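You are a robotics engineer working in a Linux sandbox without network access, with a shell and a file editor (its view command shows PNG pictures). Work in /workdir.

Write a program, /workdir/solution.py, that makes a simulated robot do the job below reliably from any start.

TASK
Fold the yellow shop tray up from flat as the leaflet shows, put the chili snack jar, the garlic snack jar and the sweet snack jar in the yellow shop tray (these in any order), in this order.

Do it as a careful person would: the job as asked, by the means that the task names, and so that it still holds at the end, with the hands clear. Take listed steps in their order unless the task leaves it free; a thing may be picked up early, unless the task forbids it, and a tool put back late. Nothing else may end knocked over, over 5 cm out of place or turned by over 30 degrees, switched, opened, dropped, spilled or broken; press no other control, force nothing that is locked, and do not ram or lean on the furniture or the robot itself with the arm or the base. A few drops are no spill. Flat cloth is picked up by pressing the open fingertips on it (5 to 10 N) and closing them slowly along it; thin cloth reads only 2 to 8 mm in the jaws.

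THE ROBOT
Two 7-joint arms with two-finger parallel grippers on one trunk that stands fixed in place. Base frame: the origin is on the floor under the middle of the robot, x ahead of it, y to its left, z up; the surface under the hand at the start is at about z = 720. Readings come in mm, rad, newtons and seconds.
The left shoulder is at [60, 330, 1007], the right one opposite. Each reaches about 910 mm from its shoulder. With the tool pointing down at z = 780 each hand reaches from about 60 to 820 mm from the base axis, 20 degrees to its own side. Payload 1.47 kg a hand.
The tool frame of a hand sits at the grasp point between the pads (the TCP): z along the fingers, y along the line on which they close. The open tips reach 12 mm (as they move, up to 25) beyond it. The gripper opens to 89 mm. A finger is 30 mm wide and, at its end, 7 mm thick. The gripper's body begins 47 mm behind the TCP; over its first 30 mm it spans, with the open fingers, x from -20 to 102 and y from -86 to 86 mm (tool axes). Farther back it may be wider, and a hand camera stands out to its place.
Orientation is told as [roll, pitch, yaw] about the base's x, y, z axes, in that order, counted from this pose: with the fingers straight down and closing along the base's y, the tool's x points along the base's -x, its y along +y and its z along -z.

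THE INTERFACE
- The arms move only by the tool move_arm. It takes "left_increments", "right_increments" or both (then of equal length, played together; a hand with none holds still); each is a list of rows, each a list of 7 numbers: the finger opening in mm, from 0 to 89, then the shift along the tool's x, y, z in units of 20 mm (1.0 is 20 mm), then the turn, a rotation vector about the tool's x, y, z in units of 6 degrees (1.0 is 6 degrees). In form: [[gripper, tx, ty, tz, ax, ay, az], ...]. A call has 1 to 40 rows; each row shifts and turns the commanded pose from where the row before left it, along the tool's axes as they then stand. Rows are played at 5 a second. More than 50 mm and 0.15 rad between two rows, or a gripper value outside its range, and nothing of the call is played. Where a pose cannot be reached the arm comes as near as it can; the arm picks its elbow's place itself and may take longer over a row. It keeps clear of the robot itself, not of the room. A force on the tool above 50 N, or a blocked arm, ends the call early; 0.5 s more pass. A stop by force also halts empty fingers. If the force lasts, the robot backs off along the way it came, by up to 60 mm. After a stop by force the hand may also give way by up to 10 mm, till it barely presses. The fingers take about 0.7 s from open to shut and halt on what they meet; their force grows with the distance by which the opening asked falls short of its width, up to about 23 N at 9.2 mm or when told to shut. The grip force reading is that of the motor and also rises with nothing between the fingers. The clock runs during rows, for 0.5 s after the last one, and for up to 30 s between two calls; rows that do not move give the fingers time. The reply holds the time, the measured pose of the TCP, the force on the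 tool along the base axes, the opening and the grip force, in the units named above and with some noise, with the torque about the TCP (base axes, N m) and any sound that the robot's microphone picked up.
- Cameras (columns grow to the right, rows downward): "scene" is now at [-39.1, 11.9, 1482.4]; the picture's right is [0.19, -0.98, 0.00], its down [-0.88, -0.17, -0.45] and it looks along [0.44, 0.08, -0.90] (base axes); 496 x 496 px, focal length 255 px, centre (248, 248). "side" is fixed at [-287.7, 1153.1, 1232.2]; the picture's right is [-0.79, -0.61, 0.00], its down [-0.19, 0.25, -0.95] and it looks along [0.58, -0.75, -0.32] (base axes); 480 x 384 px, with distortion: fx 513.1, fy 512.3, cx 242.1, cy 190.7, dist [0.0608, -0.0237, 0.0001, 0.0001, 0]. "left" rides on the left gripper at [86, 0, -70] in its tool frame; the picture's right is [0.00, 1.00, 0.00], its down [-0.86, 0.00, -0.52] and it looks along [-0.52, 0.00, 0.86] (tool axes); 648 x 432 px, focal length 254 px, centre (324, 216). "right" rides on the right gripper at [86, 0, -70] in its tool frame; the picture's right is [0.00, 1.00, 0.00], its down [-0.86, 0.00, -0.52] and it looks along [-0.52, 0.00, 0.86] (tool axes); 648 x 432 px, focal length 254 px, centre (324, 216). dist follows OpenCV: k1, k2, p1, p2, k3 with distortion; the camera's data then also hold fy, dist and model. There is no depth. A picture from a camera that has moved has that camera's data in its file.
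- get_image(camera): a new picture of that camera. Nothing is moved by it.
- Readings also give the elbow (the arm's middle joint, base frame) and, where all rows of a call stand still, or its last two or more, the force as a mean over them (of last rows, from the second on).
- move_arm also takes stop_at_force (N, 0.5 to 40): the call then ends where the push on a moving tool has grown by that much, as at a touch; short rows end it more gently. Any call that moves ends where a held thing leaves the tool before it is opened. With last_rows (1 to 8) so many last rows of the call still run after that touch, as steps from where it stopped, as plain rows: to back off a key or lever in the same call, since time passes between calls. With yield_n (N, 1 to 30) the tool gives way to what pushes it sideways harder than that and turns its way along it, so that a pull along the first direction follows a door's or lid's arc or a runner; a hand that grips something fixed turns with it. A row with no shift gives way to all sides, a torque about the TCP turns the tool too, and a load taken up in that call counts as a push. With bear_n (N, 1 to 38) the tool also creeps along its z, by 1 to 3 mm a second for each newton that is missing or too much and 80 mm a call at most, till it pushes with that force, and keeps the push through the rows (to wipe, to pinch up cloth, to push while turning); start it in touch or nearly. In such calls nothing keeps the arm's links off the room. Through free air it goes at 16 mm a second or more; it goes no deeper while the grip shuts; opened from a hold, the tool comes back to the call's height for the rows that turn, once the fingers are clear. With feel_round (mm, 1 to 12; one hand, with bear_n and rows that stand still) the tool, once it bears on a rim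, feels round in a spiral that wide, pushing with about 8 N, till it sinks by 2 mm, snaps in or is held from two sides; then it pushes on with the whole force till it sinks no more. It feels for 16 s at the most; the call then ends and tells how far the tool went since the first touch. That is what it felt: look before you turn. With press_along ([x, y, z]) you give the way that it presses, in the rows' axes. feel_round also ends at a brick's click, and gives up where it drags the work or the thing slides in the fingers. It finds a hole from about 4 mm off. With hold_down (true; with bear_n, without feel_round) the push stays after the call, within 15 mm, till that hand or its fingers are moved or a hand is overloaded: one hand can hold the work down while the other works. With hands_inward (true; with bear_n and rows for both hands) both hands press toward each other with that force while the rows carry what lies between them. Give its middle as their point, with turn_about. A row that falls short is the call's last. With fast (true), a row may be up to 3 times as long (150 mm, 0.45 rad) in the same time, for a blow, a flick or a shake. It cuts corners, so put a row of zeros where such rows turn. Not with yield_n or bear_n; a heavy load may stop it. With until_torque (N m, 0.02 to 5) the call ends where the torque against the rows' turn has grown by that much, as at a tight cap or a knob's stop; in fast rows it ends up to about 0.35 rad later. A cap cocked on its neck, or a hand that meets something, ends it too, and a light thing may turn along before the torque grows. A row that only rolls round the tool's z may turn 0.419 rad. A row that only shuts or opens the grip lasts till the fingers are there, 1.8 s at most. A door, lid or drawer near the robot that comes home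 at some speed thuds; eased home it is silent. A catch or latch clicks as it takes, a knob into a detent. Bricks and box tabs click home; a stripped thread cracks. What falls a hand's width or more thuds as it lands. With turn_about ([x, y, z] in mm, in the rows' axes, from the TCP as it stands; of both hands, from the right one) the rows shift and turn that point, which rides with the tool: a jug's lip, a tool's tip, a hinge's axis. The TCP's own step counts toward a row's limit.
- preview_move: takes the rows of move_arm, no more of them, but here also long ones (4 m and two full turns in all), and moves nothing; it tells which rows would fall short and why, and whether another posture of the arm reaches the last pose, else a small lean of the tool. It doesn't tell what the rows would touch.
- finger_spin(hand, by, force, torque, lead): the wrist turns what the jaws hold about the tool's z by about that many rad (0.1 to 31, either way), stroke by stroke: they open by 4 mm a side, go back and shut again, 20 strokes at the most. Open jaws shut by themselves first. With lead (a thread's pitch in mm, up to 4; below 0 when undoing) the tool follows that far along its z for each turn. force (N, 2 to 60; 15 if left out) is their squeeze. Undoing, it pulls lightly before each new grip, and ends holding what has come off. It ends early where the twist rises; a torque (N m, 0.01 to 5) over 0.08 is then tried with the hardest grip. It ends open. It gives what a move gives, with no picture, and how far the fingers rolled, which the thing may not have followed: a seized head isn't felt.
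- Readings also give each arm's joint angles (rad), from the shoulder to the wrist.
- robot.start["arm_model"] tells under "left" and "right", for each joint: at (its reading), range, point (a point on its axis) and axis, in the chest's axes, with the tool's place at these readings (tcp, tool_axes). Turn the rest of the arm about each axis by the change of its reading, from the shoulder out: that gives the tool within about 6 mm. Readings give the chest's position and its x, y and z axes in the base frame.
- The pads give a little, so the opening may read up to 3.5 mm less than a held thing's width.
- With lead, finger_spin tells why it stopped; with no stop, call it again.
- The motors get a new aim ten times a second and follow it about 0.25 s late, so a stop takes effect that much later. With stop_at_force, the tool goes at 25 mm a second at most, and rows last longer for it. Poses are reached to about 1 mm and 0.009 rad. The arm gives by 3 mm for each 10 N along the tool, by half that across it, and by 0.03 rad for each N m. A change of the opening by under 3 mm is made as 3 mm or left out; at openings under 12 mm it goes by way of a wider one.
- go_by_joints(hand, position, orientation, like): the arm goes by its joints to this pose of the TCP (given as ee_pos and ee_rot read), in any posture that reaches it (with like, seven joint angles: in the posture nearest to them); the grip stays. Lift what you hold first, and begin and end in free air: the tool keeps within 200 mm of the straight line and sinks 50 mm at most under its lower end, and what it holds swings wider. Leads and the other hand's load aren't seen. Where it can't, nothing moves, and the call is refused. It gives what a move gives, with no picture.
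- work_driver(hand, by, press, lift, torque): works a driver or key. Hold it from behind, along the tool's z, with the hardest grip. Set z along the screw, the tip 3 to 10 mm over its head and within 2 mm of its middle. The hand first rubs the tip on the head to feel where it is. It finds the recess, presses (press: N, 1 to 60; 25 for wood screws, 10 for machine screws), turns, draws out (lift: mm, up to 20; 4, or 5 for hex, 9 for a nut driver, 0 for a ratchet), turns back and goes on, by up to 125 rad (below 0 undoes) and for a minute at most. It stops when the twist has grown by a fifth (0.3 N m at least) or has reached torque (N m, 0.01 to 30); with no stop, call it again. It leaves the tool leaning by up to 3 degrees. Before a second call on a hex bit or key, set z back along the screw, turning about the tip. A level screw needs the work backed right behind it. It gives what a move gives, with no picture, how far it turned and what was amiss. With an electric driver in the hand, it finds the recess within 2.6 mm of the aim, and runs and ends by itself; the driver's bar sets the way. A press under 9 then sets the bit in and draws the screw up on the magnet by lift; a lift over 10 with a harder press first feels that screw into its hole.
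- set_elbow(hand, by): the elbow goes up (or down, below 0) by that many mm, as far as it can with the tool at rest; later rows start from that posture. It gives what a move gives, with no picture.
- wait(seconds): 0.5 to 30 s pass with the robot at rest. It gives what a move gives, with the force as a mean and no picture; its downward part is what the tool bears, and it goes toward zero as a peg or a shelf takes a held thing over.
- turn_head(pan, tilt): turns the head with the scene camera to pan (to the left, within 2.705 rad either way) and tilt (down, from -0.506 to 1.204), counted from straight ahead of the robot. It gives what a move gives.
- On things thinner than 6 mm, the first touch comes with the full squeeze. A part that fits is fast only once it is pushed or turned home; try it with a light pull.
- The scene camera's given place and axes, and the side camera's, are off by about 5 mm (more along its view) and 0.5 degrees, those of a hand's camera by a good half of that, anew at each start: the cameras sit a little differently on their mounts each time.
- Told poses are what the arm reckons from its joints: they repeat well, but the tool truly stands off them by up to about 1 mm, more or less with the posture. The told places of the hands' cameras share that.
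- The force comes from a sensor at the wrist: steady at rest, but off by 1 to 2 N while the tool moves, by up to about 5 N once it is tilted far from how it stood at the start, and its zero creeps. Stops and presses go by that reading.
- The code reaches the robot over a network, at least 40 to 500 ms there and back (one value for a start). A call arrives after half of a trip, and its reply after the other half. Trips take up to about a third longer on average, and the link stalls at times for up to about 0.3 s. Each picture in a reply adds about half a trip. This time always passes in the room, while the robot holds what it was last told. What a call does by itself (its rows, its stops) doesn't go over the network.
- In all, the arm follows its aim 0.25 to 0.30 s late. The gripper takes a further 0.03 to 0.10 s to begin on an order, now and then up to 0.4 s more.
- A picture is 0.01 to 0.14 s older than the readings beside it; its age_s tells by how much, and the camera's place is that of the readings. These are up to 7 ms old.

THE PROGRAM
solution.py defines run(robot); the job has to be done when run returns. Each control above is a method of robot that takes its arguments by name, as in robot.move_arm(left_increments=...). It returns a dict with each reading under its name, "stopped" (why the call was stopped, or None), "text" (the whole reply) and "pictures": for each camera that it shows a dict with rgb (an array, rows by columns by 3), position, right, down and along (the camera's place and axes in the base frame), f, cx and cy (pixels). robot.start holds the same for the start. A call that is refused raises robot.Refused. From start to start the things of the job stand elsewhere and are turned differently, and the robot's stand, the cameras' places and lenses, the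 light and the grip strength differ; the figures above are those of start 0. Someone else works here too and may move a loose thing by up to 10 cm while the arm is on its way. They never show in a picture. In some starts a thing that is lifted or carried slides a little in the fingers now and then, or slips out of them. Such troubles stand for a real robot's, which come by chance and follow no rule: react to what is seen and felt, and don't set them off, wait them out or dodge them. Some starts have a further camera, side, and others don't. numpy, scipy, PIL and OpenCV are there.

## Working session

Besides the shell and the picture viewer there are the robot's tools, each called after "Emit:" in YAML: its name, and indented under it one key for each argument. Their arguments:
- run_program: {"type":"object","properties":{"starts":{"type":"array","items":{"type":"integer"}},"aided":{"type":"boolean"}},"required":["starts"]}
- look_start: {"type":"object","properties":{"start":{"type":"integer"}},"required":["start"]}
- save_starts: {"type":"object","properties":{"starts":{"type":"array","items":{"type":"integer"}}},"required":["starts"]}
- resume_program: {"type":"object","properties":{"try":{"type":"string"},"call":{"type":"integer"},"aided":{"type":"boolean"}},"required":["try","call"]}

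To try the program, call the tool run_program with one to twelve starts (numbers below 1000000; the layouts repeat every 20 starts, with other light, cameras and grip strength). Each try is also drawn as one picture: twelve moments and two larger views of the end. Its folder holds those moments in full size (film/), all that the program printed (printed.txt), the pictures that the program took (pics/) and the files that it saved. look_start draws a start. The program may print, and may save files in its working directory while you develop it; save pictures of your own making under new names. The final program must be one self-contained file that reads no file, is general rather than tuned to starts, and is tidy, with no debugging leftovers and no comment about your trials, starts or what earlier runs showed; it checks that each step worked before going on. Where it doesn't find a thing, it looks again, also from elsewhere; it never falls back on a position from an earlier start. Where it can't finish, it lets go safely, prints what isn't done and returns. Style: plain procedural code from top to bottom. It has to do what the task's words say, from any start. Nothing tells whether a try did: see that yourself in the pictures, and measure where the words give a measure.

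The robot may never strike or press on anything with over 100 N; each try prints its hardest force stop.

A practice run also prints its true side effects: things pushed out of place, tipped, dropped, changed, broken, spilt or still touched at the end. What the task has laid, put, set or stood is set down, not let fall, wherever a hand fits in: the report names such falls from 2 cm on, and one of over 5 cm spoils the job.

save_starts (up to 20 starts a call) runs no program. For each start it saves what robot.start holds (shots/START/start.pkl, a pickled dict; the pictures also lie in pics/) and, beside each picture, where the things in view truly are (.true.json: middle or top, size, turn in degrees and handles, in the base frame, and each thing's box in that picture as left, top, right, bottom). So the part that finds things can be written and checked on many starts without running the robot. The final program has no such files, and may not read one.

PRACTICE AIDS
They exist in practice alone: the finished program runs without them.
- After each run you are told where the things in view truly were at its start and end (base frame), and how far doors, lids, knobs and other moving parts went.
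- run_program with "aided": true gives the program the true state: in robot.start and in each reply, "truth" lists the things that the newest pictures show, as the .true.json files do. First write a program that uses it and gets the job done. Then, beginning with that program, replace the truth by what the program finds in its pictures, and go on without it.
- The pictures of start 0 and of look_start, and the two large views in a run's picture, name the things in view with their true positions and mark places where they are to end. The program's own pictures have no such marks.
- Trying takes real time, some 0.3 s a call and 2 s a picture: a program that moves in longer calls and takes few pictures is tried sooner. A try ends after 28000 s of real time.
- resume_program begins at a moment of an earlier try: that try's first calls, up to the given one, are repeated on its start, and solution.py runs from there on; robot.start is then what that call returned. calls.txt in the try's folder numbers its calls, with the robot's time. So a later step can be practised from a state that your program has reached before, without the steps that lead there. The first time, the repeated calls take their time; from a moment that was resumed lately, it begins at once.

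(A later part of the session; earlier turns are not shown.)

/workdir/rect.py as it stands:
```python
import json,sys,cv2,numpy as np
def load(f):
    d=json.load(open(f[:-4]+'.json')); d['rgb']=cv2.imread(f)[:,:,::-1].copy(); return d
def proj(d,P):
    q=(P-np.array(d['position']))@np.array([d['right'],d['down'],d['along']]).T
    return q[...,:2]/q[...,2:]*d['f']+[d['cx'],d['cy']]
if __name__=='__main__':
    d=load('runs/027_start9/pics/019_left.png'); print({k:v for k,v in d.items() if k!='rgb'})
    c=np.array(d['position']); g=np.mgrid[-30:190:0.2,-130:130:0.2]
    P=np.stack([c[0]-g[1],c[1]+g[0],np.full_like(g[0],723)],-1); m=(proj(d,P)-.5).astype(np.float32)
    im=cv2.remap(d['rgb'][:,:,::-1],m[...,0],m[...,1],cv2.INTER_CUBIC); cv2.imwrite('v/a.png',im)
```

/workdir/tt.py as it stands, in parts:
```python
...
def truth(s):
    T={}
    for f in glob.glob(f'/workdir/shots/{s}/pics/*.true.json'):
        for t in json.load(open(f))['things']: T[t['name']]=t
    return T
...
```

```bash
cd /workdir && ls runs | tail -5 && cat runs/039_start2/printed.txt | cut -c1-260 | tail -60; cat rp.py tt.py t_see.py
```

```text
036_start1
037_start1
038_start1
039_start16
039_start2
   m 144 265.5 fold_wall>let_up>rise l [ 23.6 -34.9  80.1] F[0.4 0.3 0.7] g88 
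   m 145 267.1 fold_wall>stand_by l [140.1 -40.3 120. ] F[0.1 0.2 0.8] g88 r [139.1 -39.7 119.6] F[0.1 0.3 0.1] g44 
   m 146 269.1 fold_wall l [140.1 -39.7 119.8] F[-0.1  0.4  0.8] g88 r [138.9 -40.5 119.3] F[ 0.3 -0.3  0.1] g44 
FIT 148 fold_wall>look>after_fit lr 0.84 [503.1 283.9 -87.2] err [-0.5  0.5  0.4] wL 81/81
   m 149 270.6 fold_wall>hold>hover>stand_by l [140.2 -40.2 119.9] F[-0.1  0.3  0.9] g88 r [139.3 -40.3 119.1] F[0.3 0.1 0. ] g44 
   m 150 272.0 fold_wall>hold>hover l [140.3 -40.1 119.8] F[0.1 0.2 0.9] g88 r [139.3 -40.1 119.3] F[ 0.2 -0.   0.1] g44 
FIT 152 fold_wall>hold>hover>look>after_fit lr 0.86 [503.1 284.  -87.2] err [-0.5  0.6  0.4] wL 80/81
   m 153 274.9 fold_wall>hold>hover l [ 25.5 -35.7  69.1] F[0.2 0.2 1.2] g88 
FIT 154 fold_wall>hold>hover>look>after_fit r 0.82 [503.2 283.6 -87.2] err [-0.4  0.2  0.4] wL 81/81
   m 155 277.0 fold_wall>hold l [ 25.3 -35.5   4.2] F[0.2 0.1 0.8] g88 
   m 156 279.5 fold_wall>hold l [ 25.5 -35.5   2.6] F[-1.5  2.5 38.3] g90 
FIT 157 fold_wall>hold>look>after_fit r 0.83 [503.  283.3 -87.1] err [-0.6 -0.1  0.5] wL 82/81
   m 158 281.8 fold_wall r [139.  -75.6 105.1] F[-0.  -0.1  0. ] g44 
NOTE 158 fold_wall ['right hand out of reach, approached as far as the arm can: row 3 (row 3: the arm would meet the other arm; short by 18.0 mm and 0.0 rad)']
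   m 159 283.4 fold_wall>get_under r [137.9 -74.3  38.6] F[ 0.4 -0.3  0.4] g44 
   m 160 285.8 fold_wall>get_under>touch_down r [138.2 -74.4  29.9] F[-0.  -0.2  0.2] g44 
   m 161 287.9 fold_wall>get_under r [138.1 -36.4  32.5] F[ 0.1 -0.2  0. ] g44 
   m 162 290.7 fold_wall>get_under r [138.1 -33.3  32. ] F[ 0.1 -0.4  0.6] g44 
   m 163 292.3 fold_wall r [114.5 -33.5  23.1] F[ 0.4 -0.2 -0.1] g44 
NOTE 163 fold_wall ['right hand out of reach, approached as far as the arm can: row 5 (row 5: the arm would meet the other arm; short by 4.0 mm and 0.0 rad)']
   m 165 306.0 fold_wall r [114.6 -33.6  23.2] F[ 0.4 -0.1  0.1] g44 
NOTE 165 fold_wall ['right hand out of reach, approached as far as the arm can: row 2 (row 2: the arm would meet the other arm; short by 6.0 mm and 0.017 rad)']
   m 166 307.2 fold_wall>rise r [113.8 -24.4  55.8] F[ 0.2 -0.2  0.7] g44 
NOTE 166 fold_wall>rise ['right hand out of reach, approached as far as the arm can: row 3 (row 3: the arm would meet the other arm; short by 12.0 mm and 0.0 rad)']
   m 167 308.9 fold_wall>let_up l [ 25.4 -35.2   3. ] F[ 0.2 -1.3  8.9] g89 
   m 168 309.9 fold_wall>let_up l [ 25.8 -34.9   3.4] F[0.8 0.7 2.5] g89 
   m 169 310.9 fold_wall>let_up l [ 25.4 -34.8   8.8] F[0.1 0.2 0.8] g88 
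   m 170 312.5 fold_wall>let_up>rise l [ 25.2 -34.5  80.1] F[ 0.1 -0.   0.7] g88 
   m 171 314.2 fold_wall>stand_by l [140.6 -39.6 120.5] F[0.1 0.1 0.7] g88 r [139.3 -40.  119.2] F[0.  0.1 0.3] g44 
   m 172 315.6 fold_wall l [140.3 -40.1 120.5] F[0.  0.3 0.8] g88 r [139.3 -39.6 119.3] F[ 0.2 -0.5  0.2] g44 
FIT 174 fold_wall>look>after_fit lr 0.83 [502.3 283.6 -87.1] err [-0.3  0.4  0.5] wL 81/81
   m 175 317.9 fold_wall>hold>hover>stand_by l [139.8 -39.8 120.4] F[0.  0.1 1. ] g88 r [139.5 -40.2 119.1] F[0.5 0.1 0.2] g44 
   m 176 319.3 fold_wall>hold>hover l [139.8 -39.8 120.3] F[0.2 0.1 1. ] g88 r [139.6 -40.1 119.1] F[0.5 0.2 0.2] g44 
FIT 178 fold_wall>hold>hover>look>after_fit lr 0.84 [502.1 283.8 -87.1] err [-0.6  0.7  0.5] wL 81/81
   m 179 322.1 fold_wall>hold>hover l [ 24.5 -36.3  70.4] F[-0.1  0.1  1. ] g88 
FIT 180 fold_wall>hold>hover>look>after_fit r 0.85 [502.2 283.3 -87.1] err [-0.4  0.1  0.5] wL 81/81
   m 181 324.3 fold_wall>hold l [ 24.8 -36.7   5.8] F[0.2 0.1 1.1] g88 
   m 182 326.8 fold_wall>hold l [ 24.9 -36.2   2.4] F[-2.   2.4 38.8] g90 
FIT 183 fold_wall>hold>look>after_fit r 0.83 [502.3 283.  -87.1] err [-0.3 -0.2  0.5] wL 81/81
   m 184 329.1 fold_wall r [139.5 -82.1 102.1] F[ 0.3 -0.2  0.3] g44 
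NOTE 184 fold_wall ['right hand out of reach, approached as far as the arm can: row 3 (row 3: the arm would meet the other arm; short by 12.0 mm and 0.0 rad)']
   m 185 330.7 fold_wall>get_under r [138.1 -79.7  35.9] F[ 0.2 -0.3  0.1] g44 
   m 186 333.1 fold_wall>get_under>touch_down r [138.3 -79.9  27.6] F[ 0.4  0.2 -0.2] g44 
   m 187 335.2 fold_wall>get_under r [138.2 -48.1  29.6] F[ 0.3 -0.1  0.6] g44 
   m 188 338.1 fold_wall>get_under r [138.8 -44.9  29.9] F[-0.2 -0.1  0.3] g44 
   m 189 340.0 fold_wall r [113.9 -45.1  22.3] F[ 0.1 -0.1  0.3] g44 
NOTE 189 fold_wall ['right hand out of reach, approached as far as the arm can: row 6 (row 6: the arm would meet the other arm; short by 6.0 mm and 0.0 rad)']
   m 191 353.6 fold_wall r [113.9 -45.   22.5] F[0.3 0.2 0.3] g44 
NOTE 191 fold_wall ['right hand out of reach, approached as far as the arm can: row 2 (row 2: the arm would meet the other arm; short by 6.0 mm and 0.017 rad)']
   m 192 354.4 fold_wall>rise r [113.9 -45.   22.5] F[0.  0.1 0.3] g44 
NOTE 192 fold_wall>rise ['right hand out of reach, approached as far as the arm can: row 1 (row 1: the arm would meet the other arm; short by 15.0 mm and 0.0 rad)']
   m 193 356.1 fold_wall>let_up l [ 25.4 -35.7   2.7] F[1.1 0.1 9.7] g89 
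   m 194 357.1 fold_wall>let_up l [ 25.3 -34.5   3.8] F[0.2 0.3 1. ] g88 
   m 195 358.1 fold_wall>let_up l [ 25.5 -35.    9.4] F[-0.1  0.2  1.1] g88 
   m 196 359.8 fold_wall>let_up>rise l [ 25.3 -34.5  80.8] F[0.1 0.1 0.8] g88 
   m 197 361.4 fold_wall>stand_by l [140.  -40.5 120.8] F[-0.2  0.   1. ] g88 r [139.7 -41.2 118.8] F[ 0.5  0.1 -0.3] g44 
   m 198 363.3 fold_wall l [140.  -40.2 120.4] F[0.  0.1 0.8] g88 r [139.4 -39.7 119.3] F[0.1 0.1 0.5] g44 
FIT 200 fold_wall>look>after_fit lr 0.83 [501.3 283.9 -87.1] err [-0.6  0.5  0.3] wL 81/81
TROUBLE a long wall does not stay up
END 363.3 0
from t_see import *
def log(run):
    L=pickle.load(open(glob.glob(f'runs/{run}/**/log.pkl',recursive=True)[0],'rb'))
    calls=[int(l.split()[0]) for l in open(f'runs/{run}/calls.txt') if 'get_image' in l]
    F=[f for f in sorted(glob.glob(f'runs/{run}/pics/*.png')) if '/000_' not in f]
    return L,dict(zip(calls[-len(F):],F))
def show(t): return {k if isinstance(k,str) else ''.join(str(x)[0] for x in k):round(float(a),1) for k,a in t.items() if a}
import json,glob,pickle
import numpy as np
def truth(s):
    T={}
    for f in glob.glob(f'/workdir/shots/{s}/pics/*.true.json'):
        for t in json.load(open(f))['things']: T[t['name']]=t
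    return T
if __name__=='__main__':
  acc={}
  for s in range(20):
    T=truth(s); d=pickle.load(open(f'shots/{s}/start.pkl','rb'))
    t=T['yellow shop tray']; b=T.get('jar board',{})
    if s>9: print(s,t['centre'],t['size'],t['yaw'],'|',b.get('centre'),b.get('yaw'), [ (T[n].get('centre'),T[n].get('yaw')) for n in T if 'leaf' in n], T.get('wide bowl',{}).get('centre'))
    a=np.radians(t['yaw']); R=np.array([[np.cos(a),-np.sin(a),0],[np.sin(a),np.cos(a),0],[0,0,1]]); c=np.array(t['centre'])
    for n,u in T.items():
        if 'yellow' in n:
            for k in ('centre','pivot','top','handles'):
                if k in u: acc.setdefault((n,k),[]).append((np.array(u[k]).reshape(-1)[:3]-c)@R)
            if 'axis' in u: acc.setdefault((n,'axis'),[]).append(np.array(u['axis'])@R)
            if 'now' in u: acc.setdefault((n,'now'),[]).append([u['now']]+u['shut_open'])
  for k in sorted(acc): print(k[0][17:],k[1],len(acc[k]),np.round(np.mean(acc[k],0),1),np.round(np.std(acc[k],0).max(),1))
  names=set()
  for s in range(20): names|=set(truth(s))
  print(names)
import time,pickle,json,sys,glob
for f in ('a_head','b_move','c_see'): exec(open(f'/workdir/src/{f}.py').read())
from tt import truth
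from rect import load
np.set_printoptions(precision=2,suppress=True,linewidth=200)
class Fake:
    def __init__(s,p): s.p=p
    def get_image(s,camera): return {'pictures':s.p}
def view_of(f):
    n=f.split('_')[-1][:-4]; d=load(f); d['position']=np.array(d['position']); job['robot']=Fake({n:d}); return picture(n)
def reset(): job.update(errors={n:np.zeros(6) for n in ('left','right','scene')},tray=dict({f:0. for f in FOLDS},x=450,y=0,yaw=-90))
def draw(view,tray,errors,out):
    im=np.uint8(view['rgb'][:,:,::-1]).copy(); im=cv2.resize(im,None,fx=2,fy=2)
    parts=panels(tray); m,n=outline(view,parts,errors); p=m@corner_pixels(view,parts,errors); o,h=edges_near(view,p,n,3)
    for q,a,b in zip(p,o,h): cv2.circle(im,tuple(np.int32(q*2+1)),2,(255,128,0) if b else (255,0,255) if np.isnan(a) else (0,255,0) if abs(a)<1 else (255,255,255),-1)
    cv2.imwrite(out,im)
if __name__=='__main__':
  for s in range(20):
    reset(); d=pickle.load(open(f'shots/{s}/start.pkl','rb')); job['robot']=Fake(d['pictures']); t0=time.time()
    v=picture('scene'); tray,err,q=search_tray([v]); t=truth(s)['yellow shop tray']
    print(s,np.array([tray['x'],tray['y'],tray['yaw']])-[*t['centre'][:2],t['yaw']],'%.2f'%q,'%.1fs'%(time.time()-t0),end=' | '); t0=time.time()
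    V=[v,picture('left'),picture('right')]; tray,err,q=fit(V,tray,['scene','left','right'])
    print(np.array([tray['x'],tray['y'],tray['yaw']])-[*t['centre'][:2],t['yaw']],'%.2f'%q,'%.1fs'%(time.time()-t0),err['left'])
    if s==9: draw(V[1],tray,err,'v/a.png')
```

```bash
cd /workdir && cat runs/039_start16/printed.txt | cut -c1-260 | tail -75
```

```text
   m 54 87.0 fold_wall>get_under l [ -20.  -133.8    3.2] F[ 0.1 -0.6  0.3] g44 
   m 55 88.5 fold_wall>get_under>touch_down l [ -20.6 -134.     1.2] F[ 0.1 -0.1  0.3] g44 
   m 56 90.5 fold_wall>get_under l [ -19.5 -124.8    6.2] F[ 0.4 -9.6 -0.9] g44 
   m 57 93.2 fold_wall>get_under l [ -17.5 -121.9    2.5] F[  3.1 -10.2  -1.6] g44 
   m 58 98.6 fold_wall l [-20.4 -37.9  27.3] F[ 0.8 -6.7  3. ] g44 
   m 60 114.5 fold_wall l [-20.7 -97.3  27.4] F[-0.1 -0.3  0.1] g44 
   m 61 116.1 fold_wall>rise l [-20.8 -97.1  88.5] F[-0.4 -0.2  0. ] g44 
   m 62 117.8 fold_wall>let_up r [101.9 -46.6   2.7] F[ 0.1  0.9 15.7] g89 
   m 63 118.8 fold_wall>let_up r [102.3 -46.8   2.8] F[-0.9  1.1  5.9] g89 
   m 64 119.6 fold_wall>let_up r [102.1 -47.    3.1] F[-0.5  0.9  2.3] g89 
   m 65 120.6 fold_wall>let_up r [102.7 -47.9   7.4] F[ 0.1 -0.2  0.1] g89 
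   m 66 122.2 fold_wall>let_up>rise r [102.5 -47.6  71.2] F[-0.3 -0.6  0.3] g89 
   m 67 125.2 fold_wall>stand_by l [139.7 -33.6 120.1] F[-0.2 -0.5 -0.2] g44 r [140.2 -40.2 121. ] F[-0.2 -0.2 -0.1] g89 
   m 68 126.6 fold_wall l [139.7 -39.9 119.6] F[-0.  -0.1 -0.3] g44 r [140.2 -40.2 121.1] F[-0.5 -0.4  0.2] g89 
FIT 70 fold_wall>look>after_fit lr 0.87 [416.5 261.  -86.6] err [ 0.1 -0.2 -0.1] wL 81/81
STEP 70 126.6 fold_wall ('right', 60, (25, -36))
   m 71 128.0 fold_wall>hold>hover>stand_by l [139.4 -39.4 119.4] F[-0.2 -0.6 -0.2] g44 r [140.  -39.9 120.6] F[-0.3 -0.3 -0.1] g89 
   m 72 129.4 fold_wall>hold>hover l [139.6 -39.5 119.4] F[ 0.1 -0.6  0.2] g44 r [140.  -39.8 120.7] F[-0.2 -0.4  0. ] g89 
FIT 74 fold_wall>hold>hover>look>after_fit lr 0.83 [416.3 260.8 -86.6] err [-0.1 -0.3 -0.1] wL 81/81
   m 75 132.0 fold_wall>hold>hover l [ 25.1 -36.1  57.6] F[-0.1 -0.2  0. ] g89 
FIT 76 fold_wall>hold>hover>look>after_fit r 0.92 [416.2 260.8 -86.5] err [-0.2 -0.4  0. ] wL 81/81
   m 77 134.1 fold_wall>hold l [ 24.4 -36.1   4. ] F[-0.3 -0.8  0.1] g89 
   m 78 136.5 fold_wall>hold l [ 24.5 -36.1   2.8] F[-0.3  3.7 39.2] g89 
FIT 79 fold_wall>hold>look>after_fit r 0.92 [416.2 260.9 -86.5] err [-0.2 -0.3  0. ] wL 80/81
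   m 80 139.1 fold_wall r [  60.1 -135.4   82.2] F[-0.1 -0.6  0.2] g44 
   m 81 140.8 fold_wall>get_under r [  59.  -134.3    5.2] F[-0.2 -0.4  0.1] g44 
   m 82 142.9 fold_wall>get_under>touch_down r [  59.1 -133.6    0.8] F[-0.3 -0.7  0.2] g44 
   m 83 144.9 fold_wall>get_under r [  58.6 -125.9    1. ] F[ 0.9 -9.4 -0.3] g44 
   m 84 147.9 fold_wall>get_under r [  61.5 -120.2    2.5] F[ 2.1 -7.3 -1. ] g44 
   m 85 153.4 fold_wall r [ 59.3 -34.7  30. ] F[ 0.4 -5.4  1.4] g44 
   m 87 169.3 fold_wall r [ 61.  -94.9  31.9] F[-0.1 -0.4  0.1] g44 
   m 88 170.9 fold_wall>rise r [ 60.  -94.9  93.3] F[-0.2 -0.4  0.1] g44 
   m 89 172.5 fold_wall>let_up l [ 24.9 -35.6   3.4] F[-0.4 -0.9  2.7] g89 
   m 90 173.6 fold_wall>let_up l [ 25.1 -33.8   6.5] F[-0.3 -0.1 -0.1] g89 
   m 91 175.3 fold_wall>let_up>rise l [ 26.2 -34.5  82.6] F[-0.  -0.2 -0.1] g89 
   m 92 177.0 fold_wall>stand_by l [139.3 -39.6 120.2] F[ 0.1 -0.2 -0.2] g89 r [140.4 -34.3 120.2] F[-0.1 -0.4  0.1] g44 
   m 93 178.5 fold_wall l [138.9 -39.7 120. ] F[-0.1  0.1  0.1] g89 r [140.  -39.  120.4] F[0.2 0.1 0.4] g44 
FIT 95 fold_wall>look>after_fit lr 0.85 [417.2 260.3 -85.6] err [-0.2 -0.6 -0. ] wL 81/81 wR 81
STEP 95 178.5 fold_ears ('left',)
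   m 96 179.8 fold_ears>hold>hover>stand_by l [138.7 -40.  120.2] F[-0.2 -0.1  0.2] g89 r [139.9 -39.4 119.8] F[-0.1 -0.5  0.3] g44 
   m 97 181.2 fold_ears>hold>hover l [138.7 -40.  120.1] F[-0.1  0.   0.1] g89 r [140.8 -39.2 119.8] F[-0.2 -0.6  0.4] g44 
FIT 99 fold_ears>hold>hover>look>after_fit lr 0.84 [417.2 260.5 -85.5] err [-0.2 -0.4  0. ] wL 80/81 wR 81
   m 100 183.5 fold_ears>hold>hover r [ 70.4 -19.6  70.9] F[-0.2 -0.5  0.4] g30 
FIT 101 fold_ears>hold>hover>look>after_fit l 0.71 [417.  260.8 -85.6] err [-0.4 -0.  -0.1] wL 71/81 wR 82/80
   m 102 185.6 fold_ears>hold r [ 70.7 -20.8   3.8] F[-0.2 -0.5  0.4] g30 
   m 103 188.4 fold_ears>hold r [ 71.8 -20.4  -2.2] F[ 2.5 -2.  28.1] g46 
FIT 104 fold_ears>hold>look>after_fit l 0.69 [417.  261.3 -85.5] err [-0.4  0.1 -0. ] wL 71/81 wR 83/80
   m 105 196.9 fold_ears>bend_ear l [ 68.2 -29.7  25.4] F[-0.4  0.4  0.2] g0 
   m 106 200.5 fold_ears>bend_ear l [136.7 -37.4  75.2] F[-0.4 -0.2  0.2] g0 
   m 107 209.1 fold_ears>bend_ear l [68.3 30.  13.3] F[-0.5 -0.7  0.4] g0 
   m 108 209.9 fold_ears>bend_ear l [68.3 30.  13.3] F[-0.3 -0.8  0.3] g0 
   m 109 213.5 fold_ears>bend_ear l [136.7  38.3  74.5] F[-0.6 -0.1  0.1] g0 
   m 110 214.8 fold_ears l [114.6  55.3  94.4] F[-0.4 -0.4  0. ] g0 
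EAR 111 left -1 0 [90.3]
EAR 111 left 1 0 [92.3]
   m 112 223.5 fold_ears>bend_ear l [ 63.3 -34.1  12.9] F[-0.7  0.5  0.1] g0 
   m 113 224.5 fold_ears>bend_ear l [ 63.3 -34.1  12.9] F[-0.6  0.5  0. ] g0 
   m 114 228.1 fold_ears>bend_ear l [135.7 -37.1  74.9] F[-0.4 -0.3  0.2] g0 
   m 115 236.8 fold_ears>bend_ear l [62.8 34.9 12.4] F[-0.6 -0.8  0.3] g0 CLOSE 4
   m 116 237.8 fold_ears>bend_ear l [62.8 34.9 12.4] F[-0.6 -0.8  0.3] g0 CLOSE 4
   m 117 241.5 fold_ears>bend_ear l [134.7  38.3  74.2] F[-0.5 -0.2  0.1] g0 
   m 118 242.7 fold_ears l [112.6  56.   94.4] F[-0.8 -0.3  0.2] g0 
EAR 119 left -1 0 [98.4]
EAR 119 left 1 0 [99.9]
   m 120 251.5 fold_ears>bend_ear l [ 59.6 -38.8  12.9] F[1.5 2.7 3.5] g0 
   m 121 252.5 fold_ears>bend_ear l [ 59.6 -38.8  12.9] F[1.5 2.8 3.1] g0 
   m 122 256.5 fold_ears>bend_ear l [134.4 -37.1  74.2] F[-0.6 -0.5  0.4] g0 
   m 123 265.1 fold_ears>bend_ear l [59.7 38.1 13.2] F[ 2.3 -3.8  2.3] g0 CLOSE 3
   m 124 266.1 fold_ears>bend_ear l [59.7 38.1 13.2] F[ 2.2 -3.6  2.2] g0 CLOSE 3
   m 125 270.1 fold_ears>bend_ear l [133.7  38.8  74.8] F[-0.6 -0.1  0.4] g0 
   m 126 271.3 fold_ears l [112.2  56.1  94.5] F[-0.7 -0.2  0.6] g0 
EAR 127 left -1 0 [102.1]
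EAR 127 left 1 0 [102.6]
TROUBLE an ear does not stay folded in
END 271.3 0
```

```bash
cd /workdir && python3 -c "
import pickle,numpy as np
np.set_printoptions(precision=2,suppress=True,linewidth=220)
for s in range(20):
    d=pickle.load(open(f'shots/{s}/start.pkl','rb'))
    print(s,np.array(d['left_ee_pos']),np.array(d['left_joint angles'] if 'left_joint angles' in d else d['left_joint_angles']),np.array(d['left_elbow']),'|',np.array(d['right_ee_pos']),np.array(d.get('right_joint angles',d.get('right_joint_angles'))),np.array(d['right_elbow']))
print(d.keys())
for h in ('left','right'):
    print(d['arm_model'][h])
"; head -30 runs/039_start2/calls.txt; ls runs/039_start2
```

```text
0 [ 565.8  354.4 1010.5] [ 1.89 -0.86 -1.42  1.74 -0.85  1.58 -2.6 ] [ 177.1  520.  1204.1] | [454.4 -88.4 996.3] [ 0.47 -0.04  0.07  2.    0.    1.18 -2.59] [  94.1 -308.  1302. ]
1 [ 410.7  213.2 1059.6] [ 0.65 -0.39 -0.27  2.14 -0.1   1.38 -2.72] [  17.9  380.2 1297.1] | [ 444.7 -128.4 1017.5] [ 0.82 -0.15 -0.32  2.05 -0.05  1.23 -2.62] [  75.1 -337.9 1303.9]
2 [ 406.4  222.1 1062.3] [ 1.07 -0.5  -0.6   2.15 -0.28  1.43 -2.57] [  37.1  434.1 1285. ] | [457.  -77.2 963.3] [ 0.5   0.01  0.07  2.05  0.    1.09 -2.57] [ 106.1 -300.9 1300. ]
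3 [579.1 258.1 966.7] [ 2.15 -0.61 -1.73  1.78 -0.63  1.31 -2.57] [ 198.9  449.  1241.9] | [ 417.2 -200.2 1059.1] [ 1.41 -0.55 -0.82  2.1  -0.4   1.45 -2.42] [  78.  -457.  1275.1]
4 [ 460.6  214.9 1034.6] [ 1.28 -0.34 -0.86  2.06 -0.27  1.32 -2.63] [  79.1  405.  1293.9] | [ 445.4 -126.3 1058.9] [ 0.81 -0.16 -0.3   1.94 -0.05  1.35 -2.62] [  73.9 -337.9 1303.9]
5 [ 453.1  219.3 1047.4] [ 1.23 -0.37 -0.81  2.05 -0.27  1.36 -2.63] [  71.9  410.9 1292.9] | [ 446.1 -122.6 1023. ] [ 0.74 -0.14 -0.23  2.03 -0.03  1.25 -2.62] [  76.  -332.1 1303.9]
6 [ 417.9  198.9 1047.4] [ 0.67 -0.35 -0.27  2.14 -0.09  1.33 -2.7 ] [  27.9  372.6 1300. ] | [ 588.1 -284.8  974.8] [-1.03  0.67  1.45  1.74 -0.68  1.36 -2.6 ] [ 200.9 -463.  1233.2]
7 [ 431.8  166.5 1015.8] [ 0.69 -0.25 -0.25  2.15 -0.06  1.23 -2.67] [  50.9  354.  1304. ] | [ 557.6 -254.2  983.5] [-1.1   0.57  1.52  1.84 -0.58  1.32 -2.57] [ 178.8 -449.  1253. ]
8 [455.5 270.  990.8] [ 1.36 -0.54 -1.02  2.21 -0.48  1.27 -2.58] [  76.9  462.8 1272.9] | [ 454.1  -89.3 1000.3] [ 0.47 -0.04  0.07  2.    0.    1.19 -2.6 ] [  93.1 -309.  1301.9]
9 [ 402.9  227.  1034.4] [ 0.65 -0.43 -0.29  2.25 -0.13  1.31 -2.73] [   8.1  388.1 1294. ] | [ 492.9 -160.8  973.1] [ 0.27 -0.02  0.1   2.05  0.    1.11 -2.77] [ 104.  -311.9 1301. ]
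10 [481.3 231.9 960.7] [ 1.63 -0.45 -1.25  2.16 -0.46  1.17 -2.54] [ 116.   438.9 1278. ] | [ 424.4 -184.7 1057.1] [ 1.44 -0.5  -0.84  2.07 -0.37  1.43 -2.42] [  85.  -442.9 1280.8]
11 [ 484.5  245.7 1010.1] [ 1.36 -0.32 -1.04  2.07 -0.29  1.25 -2.7 ] [  91.2  404.9 1293. ] | [ 443.6 -131.2 1052.1] [ 0.97 -0.18 -0.45  1.97 -0.08  1.33 -2.6 ] [  74.9 -348.1 1303.9]
12 [ 432.7  290.3 1032.9] [ 0.5  -0.38 -0.34  2.2  -0.13  1.3  -2.92] [  13.9  374.9 1298. ] | [ 531.9 -128.4  958.2] [-0.28  0.2   0.73  1.88 -0.15  1.11 -2.63] [ 162.1 -322.9 1287.1]
13 [481.1 211.3 953.7] [ 0.59 -0.1  -0.3   2.18 -0.03  1.05 -2.84] [  86.9  330.9 1302.9] | [ 464.1 -157.2  989.7] [ 1.79 -0.42 -1.23  2.08 -0.42  1.24 -2.4 ] [ 131.1 -420.2 1281.9]
14 [ 403.9  225.2 1047. ] [ 0.64 -0.43 -0.28  2.21 -0.12  1.35 -2.73] [   7.9  387.1 1295.1] | [ 565.8 -180.4  972. ] [-0.85  0.73  1.5   1.75 -0.74  1.4  -2.35] [ 231.1 -444.  1222. ]
15 [ 454.8   84.3 1007.6] [ 0.5  -0.04  0.06  1.97  0.    1.21 -2.59] [  94.9  308.1 1301.9] | [ 469.2 -280.4  984.7] [ 1.35 -0.48 -1.07  2.19 -0.44  1.23 -2.66] [  80.1 -448.9 1279.1]
16 [461.2 283.9 973.9] [ 1.35 -0.52 -1.07  2.23 -0.48  1.22 -2.62] [  77.1  462.  1273. ] | [ 445.8 -123.9 1024.5] [ 0.74 -0.14 -0.23  2.02 -0.04  1.25 -2.62] [  75.1 -332.8 1303.9]
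17 [567.1 221.7 962.1] [ 2.18 -0.68 -1.66  1.81 -0.7   1.33 -2.44] [ 209.8  455.  1231.9] | [ 445.1 -126.1 1017.3] [ 0.74 -0.14 -0.24  2.05 -0.04  1.23 -2.62] [  74.  -333.8 1304.2]
18 [561.1 170.2 959.7] [ 0.05  0.2   0.28  1.82 -0.06  1.13 -2.79] [ 167.   310.1 1283.8] | [ 481.6 -246.2  989.2] [ 1.34 -0.31 -1.04  2.13 -0.29  1.19 -2.71] [  90.  -403.  1293.8]
19 [468.3 256.6 975. ] [ 1.5  -0.53 -1.14  2.19 -0.51  1.23 -2.54] [  98.  463. 1271.] | [ 446.4 -121.1 1013.2] [ 0.74 -0.13 -0.23  2.05 -0.03  1.22 -2.62] [  76.9 -330.  1304.1]
dict_keys(['stopped', 'text', 'time', 'left_ee_pos', 'left_ee_rot', 'left_ft_force', 'left_wrist_torque', 'left_width', 'left_gripper_force', 'left_joint angles', 'left_elbow', 'right_ee_pos', 'right_ee_rot', 'right_ft_force', 'right_wrist_torque', 'right_width', 'right_gripper_force', 'right_joint angles', 'right_elbow', 'chest position', 'chest axes', 'head pan, tilt', 'pictures', 'arm_model'])
{'at': [1.49924, -0.5318, -1.14179, 2.19126, -0.51068, 1.2343, -2.54312], 'range': [[-3.05433, 3.05433], [-2.02458, 2.05949], [-3.05433, 3.05433], [-0.05236, 3.15905], [-3.05433, 3.05433], [-1.65806, 3.10669], [-3.05433, 3.05433]], 'point': [[60.0, 330.0, 0.0], [60.0, 330.0, 0.0], [49.4, 478.2, 252.5], [98.3, 462.8, 263.6], [405.2, 299.3, 214.6], [405.2, 299.3, 214.6], [468.1, 256.5, 117.7]], 'axis': [[0.0, 0.0, -1.0], [0.9974, 0.0715, 0.0], [0.0363, -0.5058, -0.8619], [0.3588, 0.8116, -0.4611], [-0.78, 0.5321, 0.3295], [0.5636, 0.826, 0.0004], [-0.0008, 0.0001, 1.0]], 'slides': [False, False, False, False, False, False, False], 'tcp': [468.2, 256.5, -32.1], 'tool_axes': [[-1.0, 0.0003, -0.0008], [0.0003, 1.0, -0.0001], [0.0008, -0.0001, -1.0]]}
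{'at': [0.7374, -0.12985, -0.22829, 2.04605, -0.03176, 1.22278, -2.62061], 'range': [[-3.05433, 3.05433], [-2.02458, 2.05949], [-3.05433, 3.05433], [-0.05236, 3.15905], [-3.05433, 3.05433], [-1.65806, 3.10669], [-3.05433, 3.05433]], 'point': [[60.0, -330.0, 0.0], [60.0, -330.0, 0.0], [31.9, -355.5, 290.5], [77.4, -330.2, 297.2], [380.7, -158.7, 252.9], [380.7, -158.7, 252.9], [446.5, -120.9, 155.9]], 'axis': [[0.0, 0.0, 1.0], [-0.6724, 0.7402, 0.0], [-0.0958, -0.087, 0.9916], [-0.4888, 0.8719, 0.0293], [0.8148, 0.4683, -0.3416], [-0.4985, 0.8669, -0.0005], [-0.0003, -0.0008, -1.0]], 'slides': [False, False, False, False, False, False, False], 'tcp': [446.5, -121.0, 6.1], 'tool_axes': [[-1.0, -0.0007, 0.0003], [-0.0007, 1.0, -0.0008], [-0.0003, -0.0008, -1.0]]}
1 3.0 s move_arm
2 4.4 s turn_head
3 5.5 s wait
4 5.6 s get_image
5 11.6 s move_arm
6 11.7 s get_image
7 13.3 s move_arm
8 13.4 s get_image
9 15.7 s move_arm
10 17.1 s move_arm
11 19.9 s move_arm
12 21.8 s move_arm
13 21.9 s get_image
14 23.4 s move_arm
15 23.6 s get_image
16 25.8 s move_arm
17 27.2 s move_arm
18 29.5 s move_arm
19 31.3 s move_arm
20 31.4 s get_image
21 33.0 s move_arm
22 33.1 s get_image
23 34.9 s move_arm
24 35.0 s get_image
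25 37.2 s move_arm
26 38.7 s move_arm
27 40.3 s move_arm
28 42.1 s move_arm
29 42.3 s get_image
30 43.8 s move_arm
calls.txt
film
film.png
log.pkl
pics
printed.txt
solution.py
```

```bash
cd /workdir && cat runs/039_start2/printed.txt | cut -c1-200 | head -90
```

```text
   m 1 3.0 survey>park l [362.7  79.4 258. ] F[0.1 0.1 0. ] g89 r [363.4 -80.1 258.3] F[0.  0.2 0. ] g89 
FIT 4 survey>search_tray>after_fit s 0.84 [574.1 267.2 -82.3] err [-4.9 -9.  -0.3] 
LID 4 scene chili 4.6 [647.2 -50.2 791. ] [660.0, -43.0, 758.0]
LID 4 scene garlic 5.0 [562.5 -58.2 791. ] [573.0, -50.0, 758.0]
LID 4 scene sweet 2.9 [474.5 -63.2 791. ] [485.0, -56.0, 758.0]
   m 5 11.6 make_room>hover l [164.6  -0.3  85.6] F[-0.1  0.2  0. ] g89 
FIT 6 make_room>hover>look>after_fit l 0.94 [579.5 281.3 -81.9] err [0.5 5.1 0.1] 
   m 7 13.3 make_room>hover l [164.6  -0.4  85.7] F[-0.1  0.2  0.2] g89 
FIT 8 make_room>hover>look>after_fit l 0.93 [579.  281.2 -81.9] err [-0.   5.   0.1] 
   m 9 15.7 make_room l [165.    0.1   5.9] F[-0.1  0.1  0. ] g89 
   m 10 17.1 make_room l [165.   -0.6   2.9] F[-1.2  3.7 10.4] g89 
   m 11 19.9 make_room l [165.9  -6.6   1.9] F[ 0.3 -3.7 10. ] g90 
   m 12 21.8 make_room>rise l [165.7  -0.   78.5] F[0.  0.2 0. ] g89 
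   m 14 23.4 make_room>hover l [164.9  -0.1  84.5] F[-0.1  0.4  0.2] g89 
FIT 15 make_room>hover>look>after_fit l 0.93 [539.  286.8 -83.4] err [ 0.4  4.4 -0. ] 
   m 16 25.8 make_room l [165.1   0.1   4.9] F[0.1 0.2 0.3] g89 
   m 17 27.2 make_room l [164.9  -0.5   3. ] F[-1.   3.4  9.7] g89 
   m 18 29.5 make_room l [165.7  -5.3   2.2] F[ 0.4 -3.5  8.7] g90 
   m 19 31.3 make_room>rise l [164.5   0.3  79.3] F[ 0.   0.3 -0.1] g89 
   m 21 33.0 make_room>hover l [165.7  -0.5  84.9] F[-0.1  0.2 -0.1] g89 
FIT 22 make_room>hover>look>after_fit l 0.93 [516.  288.2 -86.2] err [0.8 4.4 0.1] 
   m 23 34.9 make_room>hover l [165.5  -0.3  84.6] F[0.  0.1 0. ] g89 
FIT 24 make_room>hover>look>after_fit l 0.93 [515.9 288.4 -86.3] err [0.7 4.6 0.1] 
   m 25 37.2 make_room l [164.9  -0.1   4.9] F[0.1 0.2 0.2] g89 
   m 26 38.7 make_room l [164.8  -0.9   2.9] F[-0.6  1.9  8.9] g89 
   m 27 40.3 make_room l [165.5  -4.5   2.6] F[ 0.  -3.1  7.2] g90 
   m 28 42.1 make_room>rise l [165.2   0.   79.7] F[0.2 0.3 0.2] g89 
   m 30 43.8 make_room>hover l [165.2  -0.4  85.2] F[ 0.1  0.4 -0.1] g89 
FIT 31 make_room>hover>look>after_fit l 0.93 [509.2 288.8 -87.7] err [0.4 4.8 0.2] 
   m 32 49.2 calibrate>stand_by l [140.  -40.3 120.3] F[-0.1  0.2  0.2] g89 r [139.8 -40.6 119.8] F[0.2 0.1 0.3] g89 
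   m 33 52.2 calibrate l [140.1 -40.3 120.6] F[0.3 0.5 0.1] g89 r [140.2 -39.7 119.5] F[0.2 0.2 0. ] g89 
   m 34 55.6 calibrate l [175.1  -0.5  90.4] F[-0.1  0.1  0.1] g89 r [175.    0.3  90.2] F[0.4 0.2 0.1] g89 
   m 37 61.9 calibrate l [110.4  -0.4 169.2] F[0.  0.3 0. ] g89 r [110.4  -0.4 169.3] F[0.2 0.2 0.3] g89 
   m 40 70.6 calibrate l [140.2  -0.7 130.3] F[-0.1  0.1  0. ] g89 r [140.4   0.2 130. ] F[0.3 0.3 0.2] g89 
FIT 43 calibrate>after_fit lrlrlrs 0.94 [508.6 285.1 -87.3] err [-0.2  1.1  0.6] 
CAL {'left': array([-0.2, -2.6, -0.1,  0. ,  0.7, -0.2]), 'right': array([-0.6, -1.9,  1.3,  0.3,  0.3, -0.3]), 'scene': array([-1.4, -1.9,  1.4,  0.4, -0.5, -0.4])}
STEP 43 70.6 fold_wall ('left', -20, (100, -46))
   m 44 74.2 fold_wall>hold>hover>stand_by l [141.7 -40.9 119.9] F[ 0.1 -0.  -0.1] g89 r [140.3 -39.4 119.8] F[0.1 0.1 0.4] g89 
   m 45 75.6 fold_wall>hold>hover l [141.3 -40.9 120.1] F[0.2 0.3 0.1] g89 r [140.2 -39.6 119.4] F[0.4 0.2 0.3] g89 
FIT 47 fold_wall>hold>hover>look>after_fit lr 0.90 [508.6 284.9 -87.4] err [-0.2  0.9  0.5] 
   m 48 77.9 fold_wall>hold>hover r [100.8 -46.1  69.6] F[0.2 0.2 0.4] g89 
FIT 49 fold_wall>hold>hover>look>after_fit l 0.84 [508.9 285.3 -87.3] err [0.1 1.3 0.6] 
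   m 50 80.1 fold_wall>hold r [100.5 -45.9   4.8] F[0.4 0.2 0.5] g89 
   m 51 82.5 fold_wall>hold r [100.8 -45.8   3.6] F[ 2.8 -1.7 39.7] g90 
FIT 52 fold_wall>hold>look>after_fit l 0.84 [508.9 285.9 -87.3] err [-0.1  1.5  0.5] 
   m 53 85.4 fold_wall l [ -19.5 -134.9   81.7] F[ 0.4 -0.   0.1] g44 
   m 54 87.1 fold_wall>get_under l [ -21.5 -133.6    4.4] F[0.  0.1 0.1] g44 
   m 55 88.9 fold_wall>get_under>touch_down l [ -22.1 -133.2    0.4] F[-0.3 -0.4  1.6] g44 
   m 56 90.9 fold_wall>get_under l [ -19.9 -125.4    4.9] F[  1.1 -10.3  -1. ] g44 
   m 57 93.5 fold_wall>get_under l [ -17.8 -122.     2.9] F[ 3.1 -9.5 -1.6] g44 
   m 58 99.0 fold_wall l [-20.8 -37.8  28.1] F[ 0.5 -6.4  1.8] g44 
   m 60 115.0 fold_wall l [-20.7 -98.3  28.7] F[0.  0.2 0.1] g44 
   m 61 117.4 fold_wall>rise l [-21.  -98.   88.4] F[-0.1  0.3  0.2] g44 
   m 62 119.0 fold_wall>let_up r [102.5 -46.2   3.3] F[-0.2  2.8 17. ] g90 
   m 63 120.3 fold_wall>let_up r [102.3 -46.2   3.5] F[-0.2  0.3  8.6] g90 
   m 64 121.3 fold_wall>let_up r [102.7 -46.2   3.8] F[-0.5  0.5  3.8] g89 
   m 65 122.5 fold_wall>let_up r [104.4 -47.2   4.5] F[ 0.3 -0.   0. ] g89 
   m 66 124.1 fold_wall>let_up>rise r [104.4 -47.5  67.9] F[ 0.4  0.1 -0.2] g89 
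   m 67 126.4 fold_wall>stand_by l [140.4 -35.5 119.7] F[ 0.   0.4 -0.2] g44 r [139.4 -39.9 119.6] F[ 0.6 -0.   0.1] g89 
   m 68 127.8 fold_wall l [140.6 -41.3 118.9] F[-0.2  0.   0.3] g44 r [139.4 -39.9 119.6] F[ 0.8 -0.1  0.1] g89 
FIT 70 fold_wall>look>after_fit lr 0.84 [506.2 284.  -87.3] err [-0.2  0.4  0.3] wL 81/81
STEP 70 127.8 fold_wall ('right', 60, (25, -36))
   m 71 130.1 fold_wall>hold>hover>stand_by l [140.7 -40.7 119.9] F[-0.  -0.1  0.1] g44 r [139.4 -39.7 120. ] F[0.1 0.1 0.2] g89 
   m 72 131.5 fold_wall>hold>hover l [140.6 -40.8 119.7] F[ 0.2 -0.1  0.2] g44 r [139.4 -39.6 120.1] F[0.1 0.2 0.2] g89 
FIT 74 fold_wall>hold>hover>look>after_fit lr 0.90 [505.9 284.1 -87.3] err [-0.5  0.4  0.3] wL 80/81
   m 75 134.4 fold_wall>hold>hover l [ 25.5 -36.3  58.1] F[-0.2  0.2  0.6] g88 
FIT 76 fold_wall>hold>hover>look>after_fit r 0.79 [505.9 283.5 -87.3] err [-0.5 -0.1  0.3] wL 81/81
   m 77 136.6 fold_wall>hold l [ 25.1 -36.6   4.7] F[0.  0.  0.3] g88 
   m 78 139.0 fold_wall>hold l [ 25.1 -36.4   2.3] F[-2.3  3.8 39.5] g90 
FIT 79 fold_wall>hold>look>after_fit r 0.81 [505.9 283.4 -87.3] err [-0.5 -0.2  0.3] wL 81/81
   m 80 141.0 fold_wall r [139.9 -72.4 112.3] F[0.1 0.2 0.3] g44 
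NOTE 80 fold_wall ['right hand out of reach, approached as far as the arm can: row 2 (row 2: the arm would meet the other arm; short by 15.0 mm and 0.0 rad)']
   m 81 142.6 fold_wall>get_under r [138.6 -70.6  35. ] F[0.3 0.3 0.1] g44 
   m 82 145.1 fold_wall>get_under>touch_down r [138.5 -70.7  26.2] F[0.5 0.2 0.1] g44 
   m 83 147.1 fold_wall>get_under r [138.1 -40.3  28. ] F[-0.1 -0.1 -0.3] g44 
   m 84 150.0 fold_wall>get_under r [139.3 -37.   28.9] F[ 0.3 -0.1  0.1] g44 
   m 85 151.6 fold_wall r [116.2 -36.7  22.3] F[ 0.7  0.1 -0.1] g44 
NOTE 85 fold_wall ['right hand out of reach, approached as far as the arm can: row 5 (row 5: the arm would meet the other arm; short by 5.0 mm and 0.0 rad)']
   m 87 165.3 fold_wall r [116.4 -36.5  22.5] F[0.8 0.1 0.1] g44 
NOTE 87 fold_wall ['right hand out of reach, approached as far as the arm can: row 2 (row 2: the arm would meet the other arm; short by 5.0 mm and 0.017 rad)']
   m 88 166.9 fold_wall>rise r [115.3 -27.1  55.5] F[ 0.5 -0.1  0.1] g44 
NOTE 88 fold_wall>rise ['right hand out of reach, approached as far as the arm can: row 3 (row 3: the arm would meet the other arm; short by 12.0 mm and 0.0 rad)']
   m 89 168.6 fold_wall>let_up l [ 25.9 -36.3   2.6] F[ 0.1 -0.2 10.2] g90 
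   m 90 169.6 fold_wall>let_up l [ 25.3 -35.1   3.5] F[-0.2  0.6  1.4] g88 
   m 91 170.6 fold_wall>let_up l [ 25.4 -34.8   8. ] F[-0.2  0.3  0.6] g88 
   m 92 172.3 fold_wall>let_up>rise l [ 25.5 -35.   79.5] F[0.1 0.3 0.6] g88 
   m 93 173.9 fold_wall>stand_by l [139.3 -40.8 120.1] F[-0.1  0.4  0.2] g88 r [139.8 -40.4 119.9] F[ 0.3  0.6 -0.3] g44 
   m 94 175.1 fold_wall l [139.6 -40.3 120.1] F[-0.1  0.   0.7] g88 r [139.6 -39.7 119.8] F[0.5 0.2 0.1] g44 
FIT 96 fold_wall>look>after_fit lr 0.85 [505.5 284.6 -87.3] err [-0.4  0.6  0.5] wL 81/81
   m 97 176.7 fold_wall>hold>hover>stand_by l [139.5 -40.7 120.1] F[0.1 0.2 0.6] g88 r [139.5 -39.1 120.1] F[0.5 0.1 0. ] g44 
```

```bash
cd /workdir && cat > ik.py <<'E'
import pickle,numpy as np
from scipy.spatial.transform import Rotation as R
from scipy.optimize import least_squares
np.set_printoptions(precision=2,suppress=True,linewidth=220)
M=pickle.load(open('shots/0/start.pkl','rb'))['arm_model']
def fk(h,q):
    m=M[h]; A=np.eye(3); t=np.zeros(3); P=[]
    for i in range(7):
        p=np.array(m['point'][i]); a=np.array(m['axis'][i]); a/=np.linalg.norm(a)
        P.append(A@p+t+[0,0,1007])
        B=R.from_rotvec(a*(q[i]-m['at'][i])).as_matrix()
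        t=t+A@(p-B@p); A=A@B
    return A@m['tcp']+t+[0,0,1007],A@np.array(m['tool_axes']).T,np.array(P)
def swivel(h,P):
    s,e,w=P[0],P[3],P[4]; d=(w-s)/np.linalg.norm(w-s); l=np.cross([0,0,1],d); l/=np.linalg.norm(l); up=np.cross(d,l)
    return np.degrees(np.arctan2((e-s)@l,(e-s)@up))*(1 if h=='left' else -1)
def ik(h,p,yaw,sw,q0):
    G=R.from_euler('z',yaw,degrees=True).as_matrix()@np.diag([-1,1,-1])
    def f(q):
        a,A,P=fk(h,q); return np.r_[(a-p)/100,R.from_matrix(G.T@A).as_rotvec(),(swivel(h,P)-sw)/57]
    r=least_squares(f,q0); return r.x,r.cost
if __name__=='__main__':
  from tt import truth
  for s in range(20):
    T=truth(s); J=np.array([T[n+' snack jar']['centre'] for n in ('chili','garlic','sweet')])
    print(s,'tray0',T['yellow shop tray']['centre'][:2],T['yellow shop tray']['yaw'],'goal',max(J[1,0]-203+143,370),round(J[:,1].mean()+345),'jars',J[:,:2].tolist())
  for sw in (0,20,30,40):
    for tx,ty in ((380,150),(450,230),(510,290)):
        q,c=ik('left',[tx+40,ty+140,855],182,sw,[1.89,-.86,-1.42,1.74,-.85,1.58,.5]); print(sw,tx,ty,'L',q,'%.3f'%c,fk('left',q)[2][3],end=' ')
        q,c=ik('right',[tx-40,ty-140,855],2,sw,[-1.03,0.67,1.45,1.74,-0.68,1.36,-2.6]); print('R',q,'%.3f'%c,fk('right',q)[2][3])
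E
python3 ik.py
```

```text
0 tray0 [414.0, 271.0] -118.0 goal 370 296 jars [[506.0, -27.0], [421.0, -49.0], [336.0, -70.0]]
1 tray0 [503.0, 183.0] -84.0 goal 406.0 206 jars [[553.0, -129.0], [466.0, -139.0], [378.0, -150.0]]
2 tray0 [579.0, 276.0] -82.0 goal 513.0 295 jars [[660.0, -43.0], [573.0, -50.0], [485.0, -56.0]]
3 tray0 [545.0, 148.0] -103.0 goal 456.0 121 jars [[602.0, -210.0], [516.0, -224.0], [429.0, -239.0]]
4 tray0 [543.0, 186.0] -77.0 goal 455.0 205 jars [[603.0, -140.0], [515.0, -140.0], [427.0, -140.0]]
5 tray0 [481.0, 245.0] -99.0 goal 404.0 239 jars [[552.0, -106.0], [464.0, -106.0], [376.0, -107.0]]
6 tray0 [551.0, 169.0] -62.0 goal 459.0 179 jars [[604.0, -146.0], [519.0, -166.0], [433.0, -185.0]]
7 tray0 [604.0, 169.0] -96.0 goal 512.0 212 jars [[659.0, -127.0], [572.0, -133.0], [484.0, -140.0]]
8 tray0 [477.0, 221.0] -61.0 goal 465.0 234 jars [[609.0, -87.0], [525.0, -111.0], [440.0, -135.0]]
9 tray0 [486.0, 192.0] -119.0 goal 459.0 250 jars [[607.0, -94.0], [519.0, -95.0], [431.0, -96.0]]
10 tray0 [530.0, 193.0] -100.0 goal 459.0 193 jars [[607.0, -143.0], [519.0, -152.0], [432.0, -160.0]]
11 tray0 [340.0, 194.0] -66.0 goal 370 229 jars [[459.0, -94.0], [374.0, -116.0], [289.0, -139.0]]
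12 tray0 [439.0, 217.0] -113.0 goal 409.0 259 jars [[556.0, -73.0], [469.0, -86.0], [382.0, -99.0]]
13 tray0 [491.0, 167.0] -110.0 goal 459.0 198 jars [[607.0, -154.0], [519.0, -147.0], [431.0, -140.0]]
14 tray0 [514.0, 243.0] -89.0 goal 464.0 257 jars [[611.0, -95.0], [524.0, -88.0], [436.0, -81.0]]
15 tray0 [453.0, 70.0] -109.0 goal 412.0 88 jars [[559.0, -248.0], [472.0, -257.0], [384.0, -265.0]]
16 tray0 [472.0, 258.0] -122.0 goal 414.0 263 jars [[562.0, -80.0], [474.0, -82.0], [386.0, -84.0]]
17 tray0 [554.0, 185.0] -86.0 goal 455.0 204 jars [[603.0, -137.0], [515.0, -141.0], [427.0, -145.0]]
18 tray0 [449.0, 115.0] -120.0 goal 370 131 jars [[505.0, -214.0], [417.0, -214.0], [329.0, -214.0]]
19 tray0 [529.0, 218.0] -70.0 goal 465.0 244 jars [[613.0, -108.0], [525.0, -101.0], [437.0, -94.0]]
0 380 150 L [ 0.11 -0.18  0.    2.59  0.    0.73  0.15] 0.000 [  59.63  330.04 1304.62] R [-2.26 -0.07  3.14  2.31 -0.    0.76 -2.29] 0.000 [ 105.59 -274.64 1295.85]
0 450 230 L [ 3.05 -0.04 -3.14  2.34  0.    0.76 -0.06] 0.000 [ 124.14  335.97 1297.57] R [ 0.88  0.38 -0.    1.88  0.    0.88 -2.3 ] 0.000 [ 160.55 -209.35 1259.81]
0 510 290 L [ 2.94 -0.24 -3.14  2.08  0.    0.82 -0.17] 0.000 [ 178.52  354.2  1278.93] R [ 0.86  0.66  0.    1.44  0.    1.04 -2.31] 0.000 [ 203.05 -162.54 1207.18]
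20 380 150 L [ 1.2  -0.37 -1.1   2.57 -0.47  0.81  0.5 ] 0.000 [  72.69  425.99 1288.44] R [-0.47  0.34  1.38  2.29 -0.46  0.84 -1.95] 0.000 [ 179.61 -332.88 1279.51]
20 450 230 L [ 1.62 -0.34 -1.69  2.32 -0.46  0.83  0.29] 0.000 [ 117.47  430.52 1281.18] R [ 0.2   0.5   0.77  1.86 -0.43  0.94 -2.01] 0.000 [ 223.73 -259.7  1245.38]
20 510 290 L [ 2.03 -0.41 -2.16  2.06 -0.44  0.89  0.15] 0.000 [ 162.8  440.8 1263.4] R [ 0.48  0.73  0.53  1.43 -0.39  1.09 -2.09] 0.000 [ 250.19 -200.93 1196.07]
30 380 150 L [ 1.36 -0.53 -1.24  2.55 -0.66  0.89  0.65] 0.000 [  80.72  470.29 1268.67] R [-0.52  0.51  1.46  2.27 -0.65  0.92 -1.81] 0.000 [ 214.2  -357.95 1260.02]
30 450 230 L [ 1.6  -0.51 -1.63  2.31 -0.66  0.92  0.43] 0.000 [ 116.15  473.58 1261.59] R [ 0.02  0.62  1.    1.85 -0.61  1.02 -1.9 ] 0.000 [ 252.81 -281.11 1228.38]
30 510 290 L [ 1.87 -0.56 -1.96  2.05 -0.64  0.97  0.28] 0.000 [ 157.23  479.92 1245.02] R [ 0.34  0.8   0.75  1.42 -0.57  1.15 -2.  ] 0.000 [ 271.78 -217.12 1183.02]
40 380 150 L [ 1.45 -0.69 -1.31  2.53 -0.82  1.    0.77] 0.000 [  89.73  510.3  1241.92] R [-0.53  0.67  1.52  2.25 -0.82  1.03 -1.7 ] 0.000 [ 245.94 -379.19 1234.12]
40 450 230 L [ 1.59 -0.67 -1.59  2.29 -0.82  1.02  0.54] 0.000 [ 116.42  512.15 1235.52] R [-0.08  0.76  1.17  1.83 -0.78  1.11 -1.8 ] 0.000 [ 279.05 -299.1  1206.09]
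40 510 290 L [ 1.79 -0.71 -1.83  2.03 -0.8   1.06  0.38] 0.000 [ 153.51  514.73 1220.8 ] R [ 0.24  0.9   0.95  1.4  -0.74  1.22 -1.92] 0.000 [ 291.08 -230.6  1166.06]
```

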